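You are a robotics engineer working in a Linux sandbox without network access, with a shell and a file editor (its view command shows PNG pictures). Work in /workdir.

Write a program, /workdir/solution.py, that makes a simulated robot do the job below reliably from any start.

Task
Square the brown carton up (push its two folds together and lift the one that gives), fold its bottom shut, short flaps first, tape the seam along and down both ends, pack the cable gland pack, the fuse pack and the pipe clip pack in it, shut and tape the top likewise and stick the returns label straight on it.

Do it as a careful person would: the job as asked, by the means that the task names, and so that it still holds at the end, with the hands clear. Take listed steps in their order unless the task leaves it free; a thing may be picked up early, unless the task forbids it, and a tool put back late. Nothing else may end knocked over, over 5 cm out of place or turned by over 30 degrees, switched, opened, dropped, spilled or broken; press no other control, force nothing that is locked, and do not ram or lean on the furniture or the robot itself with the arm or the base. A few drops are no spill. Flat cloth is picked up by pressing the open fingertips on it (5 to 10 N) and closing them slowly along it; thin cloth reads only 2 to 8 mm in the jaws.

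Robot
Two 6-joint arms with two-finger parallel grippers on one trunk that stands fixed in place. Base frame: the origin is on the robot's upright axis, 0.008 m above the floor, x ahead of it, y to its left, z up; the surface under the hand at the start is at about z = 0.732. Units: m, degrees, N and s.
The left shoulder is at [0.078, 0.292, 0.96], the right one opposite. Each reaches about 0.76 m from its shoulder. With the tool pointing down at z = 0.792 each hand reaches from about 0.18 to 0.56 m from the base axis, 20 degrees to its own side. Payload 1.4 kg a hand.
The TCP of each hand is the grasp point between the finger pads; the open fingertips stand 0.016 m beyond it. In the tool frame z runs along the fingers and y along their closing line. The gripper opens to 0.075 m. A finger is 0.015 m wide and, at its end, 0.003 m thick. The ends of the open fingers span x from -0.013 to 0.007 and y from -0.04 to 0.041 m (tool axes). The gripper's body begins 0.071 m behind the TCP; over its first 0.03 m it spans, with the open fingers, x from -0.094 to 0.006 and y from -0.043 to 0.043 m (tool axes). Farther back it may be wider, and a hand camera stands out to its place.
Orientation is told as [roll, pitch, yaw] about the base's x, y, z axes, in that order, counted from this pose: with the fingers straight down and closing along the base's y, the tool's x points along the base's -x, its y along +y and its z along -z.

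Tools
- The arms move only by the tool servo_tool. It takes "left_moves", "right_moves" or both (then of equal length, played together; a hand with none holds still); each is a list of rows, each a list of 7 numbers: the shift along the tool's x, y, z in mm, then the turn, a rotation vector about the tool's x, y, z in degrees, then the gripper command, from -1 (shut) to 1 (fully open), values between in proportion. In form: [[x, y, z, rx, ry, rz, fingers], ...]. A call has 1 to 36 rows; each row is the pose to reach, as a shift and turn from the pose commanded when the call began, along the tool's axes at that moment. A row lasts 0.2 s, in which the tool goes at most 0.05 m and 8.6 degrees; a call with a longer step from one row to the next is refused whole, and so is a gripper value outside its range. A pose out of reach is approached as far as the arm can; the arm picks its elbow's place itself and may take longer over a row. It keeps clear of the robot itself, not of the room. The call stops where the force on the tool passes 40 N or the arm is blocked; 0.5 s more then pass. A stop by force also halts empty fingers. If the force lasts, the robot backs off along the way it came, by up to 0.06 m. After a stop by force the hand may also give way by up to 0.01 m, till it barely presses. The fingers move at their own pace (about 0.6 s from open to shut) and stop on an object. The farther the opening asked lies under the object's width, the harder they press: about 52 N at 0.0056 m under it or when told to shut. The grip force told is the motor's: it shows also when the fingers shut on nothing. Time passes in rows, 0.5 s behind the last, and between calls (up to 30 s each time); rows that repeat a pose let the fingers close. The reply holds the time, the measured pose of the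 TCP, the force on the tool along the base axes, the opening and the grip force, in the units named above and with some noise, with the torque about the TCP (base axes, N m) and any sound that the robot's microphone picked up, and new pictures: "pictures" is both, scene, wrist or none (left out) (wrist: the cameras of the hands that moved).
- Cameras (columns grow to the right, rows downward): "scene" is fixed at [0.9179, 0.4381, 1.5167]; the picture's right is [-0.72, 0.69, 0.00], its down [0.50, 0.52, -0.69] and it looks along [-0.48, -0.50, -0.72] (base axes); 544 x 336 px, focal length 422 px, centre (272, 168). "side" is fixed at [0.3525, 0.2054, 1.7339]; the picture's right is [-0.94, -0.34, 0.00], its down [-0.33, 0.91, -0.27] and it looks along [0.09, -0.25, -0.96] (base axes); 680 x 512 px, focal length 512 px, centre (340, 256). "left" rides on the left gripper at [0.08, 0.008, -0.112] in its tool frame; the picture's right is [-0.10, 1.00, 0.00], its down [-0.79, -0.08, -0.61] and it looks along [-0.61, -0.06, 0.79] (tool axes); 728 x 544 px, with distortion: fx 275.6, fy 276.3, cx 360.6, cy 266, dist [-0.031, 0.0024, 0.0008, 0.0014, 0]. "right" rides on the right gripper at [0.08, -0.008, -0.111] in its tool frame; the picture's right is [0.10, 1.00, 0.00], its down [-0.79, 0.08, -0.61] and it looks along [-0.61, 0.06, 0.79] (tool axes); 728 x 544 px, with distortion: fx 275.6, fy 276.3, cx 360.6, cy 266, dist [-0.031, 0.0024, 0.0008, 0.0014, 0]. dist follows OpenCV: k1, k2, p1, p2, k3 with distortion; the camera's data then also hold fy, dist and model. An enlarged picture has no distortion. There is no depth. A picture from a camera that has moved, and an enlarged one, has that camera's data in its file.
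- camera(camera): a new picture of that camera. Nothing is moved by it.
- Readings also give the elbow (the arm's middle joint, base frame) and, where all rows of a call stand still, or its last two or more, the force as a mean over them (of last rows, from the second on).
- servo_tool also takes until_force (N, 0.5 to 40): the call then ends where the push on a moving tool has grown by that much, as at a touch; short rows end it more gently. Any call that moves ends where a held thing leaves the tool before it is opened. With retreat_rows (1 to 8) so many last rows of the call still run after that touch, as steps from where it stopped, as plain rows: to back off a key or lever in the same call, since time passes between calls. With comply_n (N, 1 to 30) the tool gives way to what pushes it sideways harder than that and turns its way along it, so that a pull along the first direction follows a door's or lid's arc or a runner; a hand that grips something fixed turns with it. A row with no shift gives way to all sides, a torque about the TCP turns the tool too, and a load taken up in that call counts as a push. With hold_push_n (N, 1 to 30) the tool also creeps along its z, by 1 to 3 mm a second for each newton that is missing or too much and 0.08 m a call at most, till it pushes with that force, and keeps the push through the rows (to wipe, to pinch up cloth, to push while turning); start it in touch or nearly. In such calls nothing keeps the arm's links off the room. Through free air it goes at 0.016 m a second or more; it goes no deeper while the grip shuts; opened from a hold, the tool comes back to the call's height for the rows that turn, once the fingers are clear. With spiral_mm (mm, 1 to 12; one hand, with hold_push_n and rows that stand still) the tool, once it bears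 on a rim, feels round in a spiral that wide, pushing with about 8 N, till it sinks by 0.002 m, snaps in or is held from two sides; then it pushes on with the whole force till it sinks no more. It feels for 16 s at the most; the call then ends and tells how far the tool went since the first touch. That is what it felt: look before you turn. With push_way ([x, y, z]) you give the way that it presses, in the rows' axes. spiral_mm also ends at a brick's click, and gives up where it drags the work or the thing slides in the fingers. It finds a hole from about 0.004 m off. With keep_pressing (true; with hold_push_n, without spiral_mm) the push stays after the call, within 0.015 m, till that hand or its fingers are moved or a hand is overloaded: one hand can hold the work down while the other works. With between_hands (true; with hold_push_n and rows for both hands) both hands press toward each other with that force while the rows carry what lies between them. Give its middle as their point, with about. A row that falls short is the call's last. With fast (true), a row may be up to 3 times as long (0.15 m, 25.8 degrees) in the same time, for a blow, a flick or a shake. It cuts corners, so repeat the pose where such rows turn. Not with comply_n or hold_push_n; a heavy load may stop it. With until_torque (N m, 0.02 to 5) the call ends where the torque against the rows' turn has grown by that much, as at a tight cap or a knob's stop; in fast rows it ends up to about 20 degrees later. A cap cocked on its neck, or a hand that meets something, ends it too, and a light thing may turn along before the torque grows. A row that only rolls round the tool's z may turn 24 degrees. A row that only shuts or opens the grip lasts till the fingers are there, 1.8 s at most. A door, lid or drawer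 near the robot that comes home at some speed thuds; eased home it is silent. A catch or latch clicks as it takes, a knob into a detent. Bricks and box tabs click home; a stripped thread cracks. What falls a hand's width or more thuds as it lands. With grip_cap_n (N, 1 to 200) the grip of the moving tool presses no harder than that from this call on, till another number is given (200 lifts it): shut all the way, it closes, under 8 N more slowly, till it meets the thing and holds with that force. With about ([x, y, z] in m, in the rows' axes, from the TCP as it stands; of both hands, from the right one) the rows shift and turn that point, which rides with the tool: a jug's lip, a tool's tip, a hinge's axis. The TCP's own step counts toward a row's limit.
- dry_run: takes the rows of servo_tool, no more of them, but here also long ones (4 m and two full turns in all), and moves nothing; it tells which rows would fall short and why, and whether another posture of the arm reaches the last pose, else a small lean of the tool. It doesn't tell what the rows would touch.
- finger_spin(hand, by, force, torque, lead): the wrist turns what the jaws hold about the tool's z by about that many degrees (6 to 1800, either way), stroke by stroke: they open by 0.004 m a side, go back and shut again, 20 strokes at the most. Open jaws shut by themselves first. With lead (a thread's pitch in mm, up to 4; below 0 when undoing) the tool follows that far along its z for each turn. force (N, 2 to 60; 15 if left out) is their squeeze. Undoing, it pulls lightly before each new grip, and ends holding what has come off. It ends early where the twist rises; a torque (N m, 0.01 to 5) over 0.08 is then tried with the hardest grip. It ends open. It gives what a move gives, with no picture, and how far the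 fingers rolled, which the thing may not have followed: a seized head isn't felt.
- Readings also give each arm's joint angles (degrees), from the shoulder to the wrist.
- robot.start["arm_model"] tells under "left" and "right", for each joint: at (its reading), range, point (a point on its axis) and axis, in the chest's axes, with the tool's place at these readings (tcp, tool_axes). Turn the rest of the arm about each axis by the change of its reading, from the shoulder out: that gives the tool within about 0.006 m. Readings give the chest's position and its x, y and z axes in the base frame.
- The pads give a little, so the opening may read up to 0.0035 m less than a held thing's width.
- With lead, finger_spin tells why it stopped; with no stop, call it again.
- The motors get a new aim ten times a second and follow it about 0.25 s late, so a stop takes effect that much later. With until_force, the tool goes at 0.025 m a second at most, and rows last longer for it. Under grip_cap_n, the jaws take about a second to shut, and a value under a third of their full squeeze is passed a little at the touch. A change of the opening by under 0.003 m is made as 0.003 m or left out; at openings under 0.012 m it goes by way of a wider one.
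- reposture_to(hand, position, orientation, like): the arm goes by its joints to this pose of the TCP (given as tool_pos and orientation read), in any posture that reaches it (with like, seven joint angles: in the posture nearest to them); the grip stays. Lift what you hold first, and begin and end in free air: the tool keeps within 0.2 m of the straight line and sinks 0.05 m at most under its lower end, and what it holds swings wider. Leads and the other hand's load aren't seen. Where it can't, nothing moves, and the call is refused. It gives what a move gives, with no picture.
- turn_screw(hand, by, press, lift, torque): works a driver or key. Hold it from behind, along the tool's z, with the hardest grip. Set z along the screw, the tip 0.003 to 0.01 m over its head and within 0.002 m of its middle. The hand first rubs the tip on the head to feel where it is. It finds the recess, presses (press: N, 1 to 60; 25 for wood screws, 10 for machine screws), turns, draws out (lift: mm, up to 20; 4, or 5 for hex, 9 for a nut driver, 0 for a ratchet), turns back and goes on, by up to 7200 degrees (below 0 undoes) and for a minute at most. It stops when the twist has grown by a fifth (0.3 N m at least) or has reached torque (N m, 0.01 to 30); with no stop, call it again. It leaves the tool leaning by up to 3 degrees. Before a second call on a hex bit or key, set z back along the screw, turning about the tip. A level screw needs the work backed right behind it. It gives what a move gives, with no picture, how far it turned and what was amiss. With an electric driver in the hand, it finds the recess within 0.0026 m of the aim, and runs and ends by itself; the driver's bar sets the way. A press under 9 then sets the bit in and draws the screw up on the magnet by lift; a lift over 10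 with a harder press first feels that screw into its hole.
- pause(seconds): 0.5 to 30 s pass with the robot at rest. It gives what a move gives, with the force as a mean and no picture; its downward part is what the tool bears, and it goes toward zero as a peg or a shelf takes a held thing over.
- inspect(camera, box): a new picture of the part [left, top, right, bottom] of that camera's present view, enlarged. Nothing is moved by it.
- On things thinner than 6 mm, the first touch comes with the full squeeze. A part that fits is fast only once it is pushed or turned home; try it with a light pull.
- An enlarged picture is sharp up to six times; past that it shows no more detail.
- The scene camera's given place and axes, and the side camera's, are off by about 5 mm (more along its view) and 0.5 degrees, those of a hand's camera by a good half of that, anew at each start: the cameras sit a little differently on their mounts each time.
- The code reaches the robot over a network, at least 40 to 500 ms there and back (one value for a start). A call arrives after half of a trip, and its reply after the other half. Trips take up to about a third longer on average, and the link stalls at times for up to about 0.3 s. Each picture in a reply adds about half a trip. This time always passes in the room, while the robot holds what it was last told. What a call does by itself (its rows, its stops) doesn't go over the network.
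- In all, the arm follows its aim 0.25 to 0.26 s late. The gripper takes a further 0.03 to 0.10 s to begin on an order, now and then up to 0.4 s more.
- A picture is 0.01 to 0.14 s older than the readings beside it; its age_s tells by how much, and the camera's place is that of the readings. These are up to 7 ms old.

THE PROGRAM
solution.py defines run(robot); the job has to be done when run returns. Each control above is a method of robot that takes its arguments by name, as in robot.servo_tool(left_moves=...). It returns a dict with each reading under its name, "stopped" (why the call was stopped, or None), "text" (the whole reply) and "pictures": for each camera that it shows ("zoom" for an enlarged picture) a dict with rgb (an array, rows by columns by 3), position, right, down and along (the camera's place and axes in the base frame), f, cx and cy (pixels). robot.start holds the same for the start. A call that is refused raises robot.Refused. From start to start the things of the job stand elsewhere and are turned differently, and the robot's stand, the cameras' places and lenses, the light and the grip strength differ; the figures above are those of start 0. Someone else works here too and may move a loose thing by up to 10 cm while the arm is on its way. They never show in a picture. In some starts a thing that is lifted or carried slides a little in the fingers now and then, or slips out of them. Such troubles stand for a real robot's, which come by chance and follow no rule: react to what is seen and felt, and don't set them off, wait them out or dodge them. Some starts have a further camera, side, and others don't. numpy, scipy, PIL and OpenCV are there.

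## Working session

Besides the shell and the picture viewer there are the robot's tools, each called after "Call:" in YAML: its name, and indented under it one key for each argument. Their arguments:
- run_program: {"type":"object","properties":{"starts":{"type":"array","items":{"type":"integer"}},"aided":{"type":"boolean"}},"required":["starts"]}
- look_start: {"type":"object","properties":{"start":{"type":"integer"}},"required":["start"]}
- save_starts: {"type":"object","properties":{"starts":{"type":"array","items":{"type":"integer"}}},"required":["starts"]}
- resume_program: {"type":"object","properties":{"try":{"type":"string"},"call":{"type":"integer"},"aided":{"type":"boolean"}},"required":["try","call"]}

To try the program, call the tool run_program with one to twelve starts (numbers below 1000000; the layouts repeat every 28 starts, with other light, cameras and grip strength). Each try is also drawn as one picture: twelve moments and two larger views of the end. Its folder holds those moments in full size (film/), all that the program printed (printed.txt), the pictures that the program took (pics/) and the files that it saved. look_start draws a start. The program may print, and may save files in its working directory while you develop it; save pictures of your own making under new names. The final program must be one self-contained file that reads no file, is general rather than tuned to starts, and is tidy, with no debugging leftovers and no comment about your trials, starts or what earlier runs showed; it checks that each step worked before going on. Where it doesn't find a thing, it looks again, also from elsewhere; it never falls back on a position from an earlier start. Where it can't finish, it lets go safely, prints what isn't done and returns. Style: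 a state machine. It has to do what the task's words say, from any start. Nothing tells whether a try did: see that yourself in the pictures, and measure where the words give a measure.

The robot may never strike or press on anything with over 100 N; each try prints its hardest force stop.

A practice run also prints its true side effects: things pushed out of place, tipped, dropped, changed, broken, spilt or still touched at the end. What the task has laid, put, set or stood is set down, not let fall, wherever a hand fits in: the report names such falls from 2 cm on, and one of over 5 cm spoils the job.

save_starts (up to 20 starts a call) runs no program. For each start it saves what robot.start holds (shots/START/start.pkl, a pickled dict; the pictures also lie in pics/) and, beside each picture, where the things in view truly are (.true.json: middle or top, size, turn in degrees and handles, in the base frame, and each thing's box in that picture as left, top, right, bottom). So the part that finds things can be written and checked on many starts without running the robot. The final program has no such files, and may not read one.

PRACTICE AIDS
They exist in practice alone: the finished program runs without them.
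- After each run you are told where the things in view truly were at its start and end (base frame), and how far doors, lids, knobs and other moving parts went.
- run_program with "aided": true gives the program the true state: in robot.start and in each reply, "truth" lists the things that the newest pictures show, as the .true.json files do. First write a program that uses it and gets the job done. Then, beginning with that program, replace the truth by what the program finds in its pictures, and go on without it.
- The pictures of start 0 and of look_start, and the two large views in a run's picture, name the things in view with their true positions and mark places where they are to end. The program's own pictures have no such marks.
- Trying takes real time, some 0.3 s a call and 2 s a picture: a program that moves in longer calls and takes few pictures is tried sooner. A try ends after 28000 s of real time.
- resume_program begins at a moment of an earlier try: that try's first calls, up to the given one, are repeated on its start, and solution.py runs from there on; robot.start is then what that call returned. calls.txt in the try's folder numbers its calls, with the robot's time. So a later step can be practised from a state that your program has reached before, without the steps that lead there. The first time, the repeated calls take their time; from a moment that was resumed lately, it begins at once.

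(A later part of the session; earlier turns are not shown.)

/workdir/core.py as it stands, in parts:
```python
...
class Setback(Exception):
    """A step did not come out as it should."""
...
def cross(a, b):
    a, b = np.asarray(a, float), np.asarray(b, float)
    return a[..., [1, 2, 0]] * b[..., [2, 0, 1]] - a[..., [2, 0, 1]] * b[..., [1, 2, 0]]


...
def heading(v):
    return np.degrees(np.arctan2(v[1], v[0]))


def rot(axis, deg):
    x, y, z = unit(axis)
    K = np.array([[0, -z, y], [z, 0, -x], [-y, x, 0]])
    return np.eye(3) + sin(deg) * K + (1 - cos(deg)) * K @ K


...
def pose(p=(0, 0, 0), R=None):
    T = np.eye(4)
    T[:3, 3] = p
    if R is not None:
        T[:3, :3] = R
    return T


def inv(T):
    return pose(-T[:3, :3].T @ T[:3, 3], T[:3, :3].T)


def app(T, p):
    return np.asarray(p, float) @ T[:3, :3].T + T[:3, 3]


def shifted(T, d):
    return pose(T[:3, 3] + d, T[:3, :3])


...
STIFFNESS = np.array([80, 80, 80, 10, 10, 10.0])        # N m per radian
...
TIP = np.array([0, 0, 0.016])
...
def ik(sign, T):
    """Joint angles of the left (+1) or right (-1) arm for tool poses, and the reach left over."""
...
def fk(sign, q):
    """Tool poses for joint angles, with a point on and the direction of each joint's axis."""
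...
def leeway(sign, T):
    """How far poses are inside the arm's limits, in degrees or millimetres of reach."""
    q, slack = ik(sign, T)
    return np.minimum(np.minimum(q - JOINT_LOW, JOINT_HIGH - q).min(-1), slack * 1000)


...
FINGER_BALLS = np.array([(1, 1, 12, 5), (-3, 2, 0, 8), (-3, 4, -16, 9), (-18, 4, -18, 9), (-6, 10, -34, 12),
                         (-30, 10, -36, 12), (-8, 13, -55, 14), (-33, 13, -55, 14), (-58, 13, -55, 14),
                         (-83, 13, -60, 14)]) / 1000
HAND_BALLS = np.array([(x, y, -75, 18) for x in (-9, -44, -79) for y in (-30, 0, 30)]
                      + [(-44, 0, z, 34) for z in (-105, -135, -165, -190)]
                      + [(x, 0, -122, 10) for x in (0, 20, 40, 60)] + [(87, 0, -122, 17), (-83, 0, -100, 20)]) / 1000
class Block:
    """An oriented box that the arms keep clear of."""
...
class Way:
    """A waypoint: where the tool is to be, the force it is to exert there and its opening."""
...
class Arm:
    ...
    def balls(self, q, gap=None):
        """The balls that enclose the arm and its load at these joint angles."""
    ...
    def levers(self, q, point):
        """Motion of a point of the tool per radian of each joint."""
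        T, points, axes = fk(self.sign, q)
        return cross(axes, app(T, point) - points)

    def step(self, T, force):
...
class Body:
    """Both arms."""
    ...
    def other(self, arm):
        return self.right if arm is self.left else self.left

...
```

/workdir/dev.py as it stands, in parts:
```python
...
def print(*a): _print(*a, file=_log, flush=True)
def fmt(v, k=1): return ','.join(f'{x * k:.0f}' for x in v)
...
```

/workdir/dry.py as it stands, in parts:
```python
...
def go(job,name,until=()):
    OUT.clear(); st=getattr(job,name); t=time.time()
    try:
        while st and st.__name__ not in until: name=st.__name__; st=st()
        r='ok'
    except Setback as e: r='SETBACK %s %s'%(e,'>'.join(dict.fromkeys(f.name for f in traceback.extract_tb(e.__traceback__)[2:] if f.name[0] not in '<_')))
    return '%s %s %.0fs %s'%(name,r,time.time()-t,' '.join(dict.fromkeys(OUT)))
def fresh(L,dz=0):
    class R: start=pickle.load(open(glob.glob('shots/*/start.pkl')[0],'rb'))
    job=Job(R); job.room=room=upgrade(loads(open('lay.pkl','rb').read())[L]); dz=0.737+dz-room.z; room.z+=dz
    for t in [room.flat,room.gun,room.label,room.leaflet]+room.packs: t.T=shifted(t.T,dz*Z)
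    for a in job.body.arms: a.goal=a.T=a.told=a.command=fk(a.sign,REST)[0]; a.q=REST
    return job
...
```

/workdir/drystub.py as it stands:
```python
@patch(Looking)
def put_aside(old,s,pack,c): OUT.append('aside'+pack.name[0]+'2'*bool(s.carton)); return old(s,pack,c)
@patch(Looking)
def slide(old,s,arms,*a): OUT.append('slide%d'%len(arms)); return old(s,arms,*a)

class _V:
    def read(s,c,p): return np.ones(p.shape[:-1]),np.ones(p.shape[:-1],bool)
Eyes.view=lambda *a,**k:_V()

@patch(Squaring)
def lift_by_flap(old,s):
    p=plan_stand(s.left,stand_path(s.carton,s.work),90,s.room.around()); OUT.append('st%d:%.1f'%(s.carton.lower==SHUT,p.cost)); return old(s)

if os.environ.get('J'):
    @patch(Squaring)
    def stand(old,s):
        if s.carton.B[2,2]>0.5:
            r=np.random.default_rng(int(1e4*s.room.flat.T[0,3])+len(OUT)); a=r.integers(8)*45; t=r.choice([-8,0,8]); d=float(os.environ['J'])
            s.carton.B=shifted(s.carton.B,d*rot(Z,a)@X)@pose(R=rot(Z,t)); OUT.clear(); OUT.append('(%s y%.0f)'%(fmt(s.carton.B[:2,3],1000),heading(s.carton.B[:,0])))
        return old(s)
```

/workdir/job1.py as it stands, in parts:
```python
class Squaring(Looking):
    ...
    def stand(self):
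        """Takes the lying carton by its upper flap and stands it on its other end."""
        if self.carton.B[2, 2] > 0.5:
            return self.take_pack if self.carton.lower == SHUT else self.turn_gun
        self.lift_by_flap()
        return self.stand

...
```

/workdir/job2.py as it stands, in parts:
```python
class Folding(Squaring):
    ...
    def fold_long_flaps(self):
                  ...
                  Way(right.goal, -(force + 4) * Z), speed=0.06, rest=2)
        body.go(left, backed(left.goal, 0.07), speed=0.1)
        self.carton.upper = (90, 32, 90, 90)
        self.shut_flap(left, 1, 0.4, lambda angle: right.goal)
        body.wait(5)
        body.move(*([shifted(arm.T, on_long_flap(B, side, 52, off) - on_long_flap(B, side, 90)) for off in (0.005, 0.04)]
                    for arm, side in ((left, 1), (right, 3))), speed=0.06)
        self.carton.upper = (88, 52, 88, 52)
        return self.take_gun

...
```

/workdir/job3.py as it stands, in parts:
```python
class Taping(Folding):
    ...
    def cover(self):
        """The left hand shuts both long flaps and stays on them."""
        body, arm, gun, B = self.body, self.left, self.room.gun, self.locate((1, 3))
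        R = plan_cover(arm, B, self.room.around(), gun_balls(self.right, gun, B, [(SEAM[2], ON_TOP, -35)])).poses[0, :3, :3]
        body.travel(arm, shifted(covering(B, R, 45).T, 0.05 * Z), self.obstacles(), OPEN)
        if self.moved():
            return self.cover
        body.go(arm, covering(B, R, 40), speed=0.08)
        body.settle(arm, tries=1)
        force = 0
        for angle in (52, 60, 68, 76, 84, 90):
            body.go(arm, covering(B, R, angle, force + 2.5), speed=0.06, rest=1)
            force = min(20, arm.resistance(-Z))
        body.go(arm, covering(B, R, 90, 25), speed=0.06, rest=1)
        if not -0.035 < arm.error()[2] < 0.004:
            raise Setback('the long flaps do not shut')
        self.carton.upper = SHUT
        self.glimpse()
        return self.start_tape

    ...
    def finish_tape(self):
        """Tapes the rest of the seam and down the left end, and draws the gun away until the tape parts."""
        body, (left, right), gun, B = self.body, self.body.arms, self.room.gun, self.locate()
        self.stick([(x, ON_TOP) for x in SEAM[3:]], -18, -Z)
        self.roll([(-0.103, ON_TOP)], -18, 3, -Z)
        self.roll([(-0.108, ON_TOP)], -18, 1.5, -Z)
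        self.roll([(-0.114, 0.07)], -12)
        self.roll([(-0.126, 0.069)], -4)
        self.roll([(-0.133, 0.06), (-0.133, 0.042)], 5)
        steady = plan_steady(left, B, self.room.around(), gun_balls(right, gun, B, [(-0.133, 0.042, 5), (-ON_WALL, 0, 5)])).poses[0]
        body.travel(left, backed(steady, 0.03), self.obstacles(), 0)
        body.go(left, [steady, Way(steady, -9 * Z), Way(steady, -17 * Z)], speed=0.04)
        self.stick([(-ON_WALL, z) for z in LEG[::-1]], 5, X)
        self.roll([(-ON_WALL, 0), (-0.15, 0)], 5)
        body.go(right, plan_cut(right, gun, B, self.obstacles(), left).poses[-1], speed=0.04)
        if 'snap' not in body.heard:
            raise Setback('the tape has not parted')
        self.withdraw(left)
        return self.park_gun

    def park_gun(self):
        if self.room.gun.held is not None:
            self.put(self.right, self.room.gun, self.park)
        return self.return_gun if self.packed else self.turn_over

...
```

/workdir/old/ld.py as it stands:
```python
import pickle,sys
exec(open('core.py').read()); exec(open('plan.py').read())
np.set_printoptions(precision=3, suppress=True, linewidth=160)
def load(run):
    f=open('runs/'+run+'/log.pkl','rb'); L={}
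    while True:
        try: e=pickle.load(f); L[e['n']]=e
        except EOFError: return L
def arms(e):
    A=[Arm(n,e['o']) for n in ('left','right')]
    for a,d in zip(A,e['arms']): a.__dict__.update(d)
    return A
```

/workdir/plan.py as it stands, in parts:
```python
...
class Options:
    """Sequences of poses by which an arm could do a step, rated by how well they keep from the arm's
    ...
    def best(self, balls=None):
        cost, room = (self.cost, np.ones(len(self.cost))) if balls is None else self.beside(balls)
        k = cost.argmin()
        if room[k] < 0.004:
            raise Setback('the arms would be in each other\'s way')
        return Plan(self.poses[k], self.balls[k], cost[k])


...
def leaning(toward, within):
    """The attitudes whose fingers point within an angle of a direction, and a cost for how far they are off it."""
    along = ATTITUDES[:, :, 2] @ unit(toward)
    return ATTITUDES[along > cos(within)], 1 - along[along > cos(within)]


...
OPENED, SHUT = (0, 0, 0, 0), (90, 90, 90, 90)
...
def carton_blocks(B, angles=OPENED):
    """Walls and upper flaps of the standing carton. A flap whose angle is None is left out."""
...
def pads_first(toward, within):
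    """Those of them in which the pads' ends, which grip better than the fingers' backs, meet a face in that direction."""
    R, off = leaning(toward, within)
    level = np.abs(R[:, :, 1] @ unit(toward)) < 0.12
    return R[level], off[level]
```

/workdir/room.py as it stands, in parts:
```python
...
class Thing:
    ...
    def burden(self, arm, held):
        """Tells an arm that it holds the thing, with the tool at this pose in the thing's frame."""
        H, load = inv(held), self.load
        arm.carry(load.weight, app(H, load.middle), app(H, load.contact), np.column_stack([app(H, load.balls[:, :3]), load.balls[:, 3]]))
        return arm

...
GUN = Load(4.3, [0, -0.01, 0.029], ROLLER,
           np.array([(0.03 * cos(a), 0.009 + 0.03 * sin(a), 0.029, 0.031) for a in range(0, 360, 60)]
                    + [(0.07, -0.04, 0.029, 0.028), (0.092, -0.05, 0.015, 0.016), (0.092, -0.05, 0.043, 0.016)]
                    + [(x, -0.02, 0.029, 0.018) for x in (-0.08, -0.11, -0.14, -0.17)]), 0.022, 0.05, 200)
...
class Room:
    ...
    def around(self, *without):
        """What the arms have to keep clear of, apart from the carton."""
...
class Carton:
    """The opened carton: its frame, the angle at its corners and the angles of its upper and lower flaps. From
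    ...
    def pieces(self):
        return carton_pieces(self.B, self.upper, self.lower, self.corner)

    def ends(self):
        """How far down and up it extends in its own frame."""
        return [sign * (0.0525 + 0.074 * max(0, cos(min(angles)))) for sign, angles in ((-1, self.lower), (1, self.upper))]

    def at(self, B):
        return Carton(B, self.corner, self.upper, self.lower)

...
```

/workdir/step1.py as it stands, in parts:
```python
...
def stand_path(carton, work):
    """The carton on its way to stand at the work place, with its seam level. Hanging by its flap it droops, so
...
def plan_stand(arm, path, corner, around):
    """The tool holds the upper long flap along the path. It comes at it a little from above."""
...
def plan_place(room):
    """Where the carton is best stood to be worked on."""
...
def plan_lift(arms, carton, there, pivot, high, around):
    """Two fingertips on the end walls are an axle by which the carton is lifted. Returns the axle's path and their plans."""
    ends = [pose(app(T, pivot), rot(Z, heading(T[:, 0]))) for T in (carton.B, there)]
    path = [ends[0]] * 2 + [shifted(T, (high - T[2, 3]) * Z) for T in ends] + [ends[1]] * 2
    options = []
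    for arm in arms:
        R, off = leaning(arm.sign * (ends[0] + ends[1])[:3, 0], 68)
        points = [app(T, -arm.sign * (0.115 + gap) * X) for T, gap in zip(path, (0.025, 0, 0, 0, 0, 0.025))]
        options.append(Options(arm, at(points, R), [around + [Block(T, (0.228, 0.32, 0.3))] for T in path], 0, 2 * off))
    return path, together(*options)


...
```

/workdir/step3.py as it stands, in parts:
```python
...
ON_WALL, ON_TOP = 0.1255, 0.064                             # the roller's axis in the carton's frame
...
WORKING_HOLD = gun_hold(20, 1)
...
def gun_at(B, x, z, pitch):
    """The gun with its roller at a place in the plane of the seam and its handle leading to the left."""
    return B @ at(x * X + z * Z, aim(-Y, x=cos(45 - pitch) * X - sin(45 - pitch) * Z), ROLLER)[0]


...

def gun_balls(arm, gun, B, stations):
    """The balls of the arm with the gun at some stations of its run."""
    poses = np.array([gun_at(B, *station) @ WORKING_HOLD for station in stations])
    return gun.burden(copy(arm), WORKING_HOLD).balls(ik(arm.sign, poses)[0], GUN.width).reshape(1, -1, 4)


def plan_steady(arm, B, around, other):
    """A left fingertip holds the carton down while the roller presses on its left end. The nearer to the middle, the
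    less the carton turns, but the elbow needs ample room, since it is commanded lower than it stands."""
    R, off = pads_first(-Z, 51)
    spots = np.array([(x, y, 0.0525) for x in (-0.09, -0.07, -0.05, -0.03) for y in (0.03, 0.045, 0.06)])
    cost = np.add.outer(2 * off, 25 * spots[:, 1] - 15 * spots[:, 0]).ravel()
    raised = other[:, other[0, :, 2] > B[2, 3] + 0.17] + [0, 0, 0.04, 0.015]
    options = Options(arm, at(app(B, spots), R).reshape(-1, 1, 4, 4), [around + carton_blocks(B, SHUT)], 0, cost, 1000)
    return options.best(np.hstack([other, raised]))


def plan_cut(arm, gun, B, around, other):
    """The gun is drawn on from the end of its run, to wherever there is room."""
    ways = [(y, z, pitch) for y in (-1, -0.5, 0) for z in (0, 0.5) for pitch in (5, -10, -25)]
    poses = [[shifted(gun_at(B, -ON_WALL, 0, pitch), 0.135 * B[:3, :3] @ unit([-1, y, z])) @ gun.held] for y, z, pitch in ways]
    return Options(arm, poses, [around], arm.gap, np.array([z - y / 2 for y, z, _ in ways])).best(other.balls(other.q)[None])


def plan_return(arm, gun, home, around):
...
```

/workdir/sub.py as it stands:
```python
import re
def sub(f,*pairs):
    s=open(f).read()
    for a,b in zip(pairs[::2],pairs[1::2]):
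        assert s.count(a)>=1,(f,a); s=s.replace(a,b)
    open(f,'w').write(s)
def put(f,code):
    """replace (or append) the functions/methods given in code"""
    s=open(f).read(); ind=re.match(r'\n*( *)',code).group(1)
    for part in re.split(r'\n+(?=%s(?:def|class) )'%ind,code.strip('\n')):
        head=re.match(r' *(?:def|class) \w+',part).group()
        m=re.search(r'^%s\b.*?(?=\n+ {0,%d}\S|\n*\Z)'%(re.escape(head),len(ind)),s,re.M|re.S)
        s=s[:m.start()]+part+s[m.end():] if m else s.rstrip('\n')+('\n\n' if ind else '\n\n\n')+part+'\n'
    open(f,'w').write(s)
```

```bash
cd /workdir && cat > wm.py <<'E'
import sys; A=sys.argv[1:]; sys.argv=sys.argv[:1]
exec(open('dry.py').read())
M={}
def note(k,v): M[k]=min(M.get(k,99),v)
def play2(s,rows,options,old=Body.play):
    old(s,rows,options); st=[f.name for f in traceback.extract_stack()]; st=st[st.index('go')+1]
    if 'travel' not in [f.name for f in traceback.extract_stack()]:
        for a in rows[0]: note(st,leeway(a.sign,rows[-1][a][0]))
Body.play=play2
AB=dict(fold_short_flaps='s',fold_long_flaps='l',cover='c',start_tape='t',finish_tape='f',turn='u',stand='a',stow_pack='p',take_pack='k',take_gun='g',park_gun='g',turn_gun='g')
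def cell(a):
    job=fresh(6); r=job.room; r.leaflet.T=shifted(r.leaflet.T,0.3*X); job.work=pose((a[0],a[1],r.z),rot(Z,a[2])); job.carton=Carton(shifted(job.work,.1265*Z)); M.clear()
    for p,y in zip(r.packs,(.25,.37,.49)): p.T=pose((.42,y,r.z),rot(Z,0))
    o=go(job,'turn_gun',('return_gun',)).split()
    if o[1]!='ok': return '  '+AB[o[0]].upper()
    M.pop('take_gun',0);M.pop('park_gun',0);M.pop('turn_gun',0);M.pop('take_pack',0)
    k=min(M,key=M.get); return '%2.0f%s'%(M[k],AB[k])
import multiprocessing as mp
xs,ys,yaws=(.40,.43,.46,.49,.52),(-.05,-.09,-.13,-.17,-.21),(-32,-38,-44,-50)
with mp.Pool() as p: R=p.map(cell,[(x,y,w) for y in ys for w in yaws for x in xs],1)
print('yaw',yaws,'x',xs)
for i,y in enumerate(ys): print(y,' | '.join(' '.join(R[(i*len(yaws)+j)*len(xs):][:len(xs)]) for j in range(len(yaws))))
E
python3 wm.py; python3 - <<'E'
exec(open('/workdir/dry.py').read())
print(' '.join('%d:%s'%(L,fmt([*(100*w[:2,3]),heading(w[:,0])])) for L in range(28) for w in [plan_place(fresh(L).room)]))
E
```

```text
yaw (-32, -38, -44, -50) x (0.4, 0.43, 0.46, 0.49, 0.52)
-0.05  0f  1u 15u  3f   S | 10f  2f 11f  8f  1f |  9l -7f 11f   F   F |  6l   F   F   F   F
-0.09   A  8f  4u   U   S | -0f  9u  2f  2u   S | 11u  7u  4u  9p  3f | 10u   F   F   F   F
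-0.13   A   A   U   U   U |   A  2u -1u   U   U |  6u  7f  3u   K   K |  5f  8u  7p   F   F
-0.17   A   U   U   U   U |   A   A   U   U   U |   A   A   A   A   U |  6u  5u   K   K   K
-0.21   U   U   U   C   C |   U   U   U   C   C |   A   A   U   C   C |   A   A   A   C   C
0:46,-13,-47 1:47,-13,-47 2:46,-13,-47 3:45,-15,-47 4:46,-13,-47 5:46,-13,-47 6:46,-13,-47 7:45,-14,-47 8:41,-11,-47 9:46,-13,-47 10:45,-14,-47 11:46,-13,-47 12:44,-12,-47 13:46,-13,-47 14:46,-13,-47 15:45,-13,-47 16:46,-14,-47 17:46,-13,-47 18:46,-13,-47 19:43,-14,-47 20:46,-13,-47 21:44,-12,-47 22:44,-12,-47 23:46,-13,-47 24:46,-13,-47 25:45,-14,-47 26:44,-15,-47 27:51,-17,-47
```

```bash
cd /workdir && python3 - <<'E'
from sub import *
sub('wm.py',"if o[1]!='ok': return","if o[1]!='ok' and A: return ' '.join(o)[:110]\n    if o[1]!='ok': return","import multiprocessing as mp\n","import multiprocessing as mp\nif A:\n    for a in A: print(a,cell(eval(a)))\n    sys.exit()\n")
E
python3 wm.py .40,-.13,-38 .43,-.17,-44 .49,-.13,-38 .46,-.17,-38 .49,-.21,-44 .49,-.13,-44 .46,-.17,-50 .52,-.09,-38
```

```text
.40,-.13,-38 stand SETBACK the left arm has no room lift_by_flap>plan_stand 3s reach(play2 l -6) reach(play2 l -3)
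.43,-.17,-44 stand SETBACK the left arm has no room lift_by_flap>plan_stand 2s
.49,-.13,-38 turn SETBACK the right arm has no room lift_by_walls>plan_lift 2s reach(play2 l -6) reach(play2 l -3)
.46,-.17,-38 turn SETBACK the right arm has no room lift_by_walls>plan_lift 2s
.49,-.21,-44 cover SETBACK the left arm cannot reach plan_cover 1s
.49,-.13,-44 take_pack SETBACK the left arm cannot reach fetch>plan_packing 4s reach(play2 l -1) st1:1.1 asidec2
.46,-.17,-50 take_pack SETBACK the left arm cannot reach fetch>plan_packing 3s st1:1.8 asidec2
.52,-.09,-38 fold_short_flaps SETBACK the arms would be in each other's way plan_shorts>together>best 0s
```

```bash
cd /workdir && cat > t.py <<'E'
exec(open('dry.py').read())
job=fresh(6); r=job.room; R,L=job.right,job.left; table=r.around()[:1]
def f(x,y,w,within):
    B=pose((x,y,r.z+.1265),rot(Z,w)@rot(X,180)); T=pose(app(B,PIVOT),rot(Z,w)); path=[T,shifted(T,.07*Z)]
    A,off=leaning(-T[:3,0],within)
    try:
        o=Options(R,at([app(T,.14*X),app(path[1],.115*X)],A),[table+[Block(P,(0.228,0.32,0.3))] for P in path],0,2*off); p=o.best().poses
        return '%2.0f/%2.0f'%(np.degrees(np.arccos(-p[0,:3,2]@T[:3,0])),leeway(-1,p).min())
    except Setback as e: return '  '+str(e)[-3:]
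for y in (-.05,-.09,-.13,-.17): print(y,' | '.join(' '.join(f(x,y,w,80) for x in (.4,.44,.48,.52)) for w in (-32,-38,-44,-50)))
def g(x,y,w,W):
    c=Carton(pose((x,y,r.z+.079),rot(Z,w)@rot(X,90)),90,OPENED,SHUT)
    try: return '%4.1f'%plan_stand(L,stand_path(c,pose((x-.02,y-.02,r.z),rot(Z,W))),90,table).cost
    except Setback as e: return str(e)[-4:]
for y in (-.05,-.09,-.13,-.17): print(y,' | '.join(' '.join(g(x,y,w,-44) for x in (.42,.46,.5,.54)) for w in (-50,-56,-62,-68)))
E
python3 t.py
```

```text
-0.05 60/21 60/ 5 65/15   oom | 55/21 55/16 59/18 65/22 | 51/21 51/17 54/18 60/28 | 46/22 46/18 49/18 49/16
-0.09 60/12 65/15 65/ 6   oom | 55/12 59/14 59/ 8   oom | 54/20 54/13 60/19 64/18 | 49/20 49/20 55/28 55/21
-0.13 65/ 4 66/ 6   oom   oom | 62/13 62/ 7 65/ 7   oom | 58/13 60/20 60/ 6 64/14 | 55/22 55/20 55/17 58/18
-0.17 66/ 5   oom   oom   oom | 62/ 5   oom   oom   oom | 60/12 60/10 64/11   oom | 55/11 58/12 58/10 58/10
-0.05  1.9  1.3  0.9  1.0 |  1.6  1.2  0.8  1.0 |  1.7  0.9  0.8  1.1 |  1.7  0.6  0.8  1.1
-0.09  4.0  1.8  1.0  1.0 |  1.9  1.8  0.9  1.0 |  1.9  1.2  0.8  1.0 |  2.0  0.8  0.8  1.1
-0.13 room  3.9  1.3  1.3 | room  2.4  1.3  1.3 |  2.3  1.8  1.1  1.3 |  2.0  1.2  1.1  1.4
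-0.17 room room  1.6  1.6 | room room  1.7  1.5 | room  3.7  1.7  1.5 |  4.0  1.8  1.6  1.6
```

```bash
cd /workdir && cat > t.py <<'E'
exec(open('dry.py').read())
job=fresh(6); r=job.room; R,L=job.right,job.left; table=r.around()[:1]
n=20+len(HAND_BALLS); names=['f']*20+['h%d'%i for i in range(len(HAND_BALLS))]; links=['w0','w1']+['a%d'%i for i in range(6)]+['elbow']
RN=(names+['gun%d'%i for i in range(len(GUN.balls))]+links)*2; LN=names+links
for x,y,w in ((.44,-.09,-44),(.46,-.09,-50),(.46,-.13,-55),(.51,-.12,-47)):
    B=pose((x,y,r.z+.1265),rot(Z,w)); other=gun_balls(R,r.gun,B,[(-0.133,0.042,5),(-ON_WALL,0,5)])[0]
    for lim in (51,61):
        A,off=pads_first(-Z,lim); spots=np.array([(x,y,.0525) for x in (-.09,-.05,0,.05) for y in (.03,.06)])
        o=Options(L,at(app(B,spots),A).reshape(-1,1,4,4),[table+carton_blocks(B,SHUT)],0,0,5000)
        d=np.linalg.norm(o.balls[:,0,:,None,:3]-other[:,:3],axis=-1)-o.balls[:,0,:,None,3]-other[:,3]; k=d.min((1,2)).argmax(); i,j=np.unravel_index(d[k].argmin(),d[k].shape)
        ng=[m[:3]!='gun' for m in RN]; i2,j2=np.unravel_index(d[k][:,ng].argmin(),d[k][:,ng].shape); T=inv(B)@o.poses[k,0]
        print(x,y,w,lim,'%.0f'%(d[k].min()*1000),LN[i],RN[j],'| %.0f'%(d[k][:,ng].min()*1000),LN[i2],np.array(RN)[ng][j2],fmt(app(T,TIP),1000),fmt(T[:3,2],100),fmt(ik(1,o.poses[k,0])[0]))
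print([m for m,b in zip(RN,other) if b[2]>B[2,3]+.17])
E
python3 t.py
```

```text
0.44 -0.09 -44 51 46 f gun7 | 67 elbow f -90,60,52 40,-66,-64 17,36,91,48,40,94
0.44 -0.09 -44 61 50 a5 gun12 | 60 elbow f -50,60,52 27,-82,-50 18,65,46,83,31,70
0.46 -0.09 -50 51 35 a3 gun12 | 38 a4 f -90,60,53 46,-45,-77 18,33,90,45,52,113
0.46 -0.09 -50 61 35 a3 gun12 | 38 a4 f -90,60,53 46,-45,-77 18,33,90,45,52,113
0.46 -0.13 -55 51 21 a4 gun12 | 22 elbow f -90,60,52 51,-57,-64 20,46,73,52,41,99
0.46 -0.13 -55 61 21 a4 gun12 | 22 elbow f -90,60,52 51,-57,-64 20,46,73,52,41,99
0.51 -0.12 -47 51 35 a3 gun12 | 42 a4 f -90,60,53 44,-47,-77 20,44,71,52,52,115
0.51 -0.12 -47 61 35 a3 gun12 | 42 a4 f -90,60,53 44,-47,-77 20,44,71,52,52,115
['f', 'f', 'f', 'f', 'f', 'f', 'f', 'f', 'f', 'f', 'f', 'f', 'f', 'f', 'f', 'f', 'f', 'f', 'f', 'f', 'h0', 'h1', 'h2', 'h3', 'h4', 'h5', 'h6', 'h7', 'h8', 'h9', 'h10', 'h11', 'h12', 'h13', 'h14', 'h15', 'h16', 'h18', 'gun2', 'gun3', 'gun9', 'gun10', 'gun11', 'gun12', 'w0', 'w1', 'a0', 'a1', 'a2', 'a3', 'a4', 'a5', 'elbow', 'f', 'f', 'f', 'f', 'f', 'f', 'f', 'f', 'f', 'h0', 'h1', 'h3', 'h4', 'h6', 'h7', 'h8', 'h9', 'h10', 'h11', 'h12', 'h13', 'h18', 'gun11', 'gun12', 'w0', 'w1', 'a0', 'a1', 'a2', 'a3', 'a4', 'a5', 'elbow']
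```

```bash
cd /workdir && python3 - <<'E'
from sub import *
sub('core.py','''        return cross(axes, app(T, point) - points)
''','''        return cross(axes, (T[..., :3, :] @ [*point, 1])[..., None, :] - points)

    def pressing(self, poses, force):
        """Where the tool is commanded to when its fingertips exert a force in these poses."""
        q = ik(self.sign, poses)[0]
        return fk(self.sign, q + np.degrees(self.levers(q, TIP) @ force / STIFFNESS))[0]
''')
put('step3.py','''
def gun_balls(arm, gun, B, stations):
    """The balls of the arm with the gun at some stations of its run, and those of the arm alone."""
    poses = np.array([gun_at(B, *station) @ WORKING_HOLD for station in stations])
    balls = gun.burden(copy(arm), WORKING_HOLD).balls(ik(arm.sign, poses)[0], GUN.width)
    first, bare = 2 * len(FINGER_BALLS) + len(HAND_BALLS), balls.copy()
    bare[:, first:first + len(GUN.balls)] = bare[:, :1]
    return np.reshape([balls, bare], (2, -1, 4))


def plan_steady(arms, gun, B, around):
    """A left fingertip holds the carton down while the roller presses on its left end. The nearer to the middle, the
    less the carton turns, but the robot also keeps the arms apart as they are commanded. Returns the pose and the force."""
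    R, off = pads_first(-Z, 51)
    spots = np.array([(x, y, 0.0525) for x in (-0.09, -0.07, -0.05, -0.03) for y in (0.03, 0.045, 0.06)])
    poses, cost = at(app(B, spots), R).reshape(-1, 4, 4), np.add.outer(2 * off, 25 * spots[:, 1] - 15 * spots[:, 0]).ravel()
    other = gun_balls(arms[1], gun, B, [(-0.133, 0.042, 5), (-ON_WALL, 0, 5)])
    for force, margin in ((17, 0.018), (13, 0.014), (11, 0.004)):
        with suppress(Setback):
            options = Options(arms[0], np.stack([poses, arms[0].pressing(poses, -force * Z)], 1),
                              [around + carton_blocks(B, SHUT), []], 0, cost, 1000)
            return options.best(other + [[[0, 0, 0, 0.004]], [[0, 0, 0, margin]]]).poses[0], force
    raise Setback('there is no room to hold the carton')
''')
sub('job3.py','''steady = plan_steady(left, B, self.room.around(), gun_balls(right, gun, B, [(-0.133, 0.042, 5), (-ON_WALL, 0, 5)])).poses[0]''','''steady, force = plan_steady(body.arms, gun, B, self.room.around())''','Way(steady, -9 * Z), Way(steady, -17 * Z)','Way(steady, -force / 2 * Z), Way(steady, -force * Z)','ON_TOP, -35)])).poses','ON_TOP, -35)])[:1]).poses')
sub('step1.py','''    options = []
    for arm in arms:
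        R, off = leaning(arm.sign''','''    top, options = np.concatenate(carton.pieces())[:, 2].max() - ends[0][2, 3] + 0.015, []
    for arm in arms:
        R, off = leaning(arm.sign''','Block(T, (0.228, 0.32, 0.3))','Block(T, (0.228, 0.32, 0.3), (top - 0.15) * Z)')
sub('wm.py',"r.leaflet.T=shifted","r.gun.T=pose((.45,-.6,r.z)); r.leaflet.T=shifted","xs,ys,yaws=(.40,.43,.46,.49,.52),(-.05,-.09,-.13,-.17,-.21),(-32,-38,-44,-50)","xs,ys,yaws=(.38,.41,.44,.47,.50),(-.01,-.05,-.09,-.13,-.17),(-36,-42,-48,-54)","if 'travel' not in [f.name for f in traceback.extract_stack()]","if not {'travel','withdraw'}&{f.name for f in traceback.extract_stack()}","return '%2.0f%s'%(M[k],AB[k])","return '%2.0f%s'%(M[k],AB[k])+{17:' ',13:'.',11:':'}[min(FF)]","return '  '+AB[o[0]].upper()","return '  '+AB[o[0]].upper()+' '","M.clear()","M.clear(); FF.clear()","def cell(a):","FF=[]\ndef plan_steady(*a,old=plan_steady):\n    r=old(*a); FF.append(r[1]); return r\ndef cell(a):")
E
python3 wm.py
```

```text
yaw (-36, -42, -48, -54) x (0.38, 0.41, 0.44, 0.47, 0.5)
-0.01   F   7l  11l   7s   9u  |   F    L   7l  11l   4s. |   F    L    L    F    F  |   F    F    F    F    F 
-0.05   F  11f  10u  16l   7s  |  9l  11l   9l  16l  11s  |   L   8l  11f  11f   9f: |   L   7l. 11l:   F    F 
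-0.09   F   8u   2u    A   5u  | 10l   9u  12l  16l   5p  | 13l   9u   6u  19f   5f  | 10l   9u   4f.  6f:   F 
-0.13   A    A   8p    A    U  |  4u  12s  12p  10p    K  | 15s  12s  14p  13p    K  | 15l  13f  13p  11p:   F 
-0.17   A    A    A    U    U  |   A    A    K    A    A  |   A   8p    K    A    K  |   A   7p   3p    K    K 
```

```bash
cd /workdir && wc -l core.py plan.py see.py room.py step?.py job?.py dev.py
```

```text
   465 core.py
   148 plan.py
   256 see.py
   234 room.py
   186 step1.py
    89 step2.py
    77 step3.py
    39 step4.py
    32 step5.py
   244 job0.py
   129 job1.py
    91 job2.py
   117 job3.py
    67 job4.py
    45 job5.py
    53 job9.py
   104 dev.py
  2376 total
```

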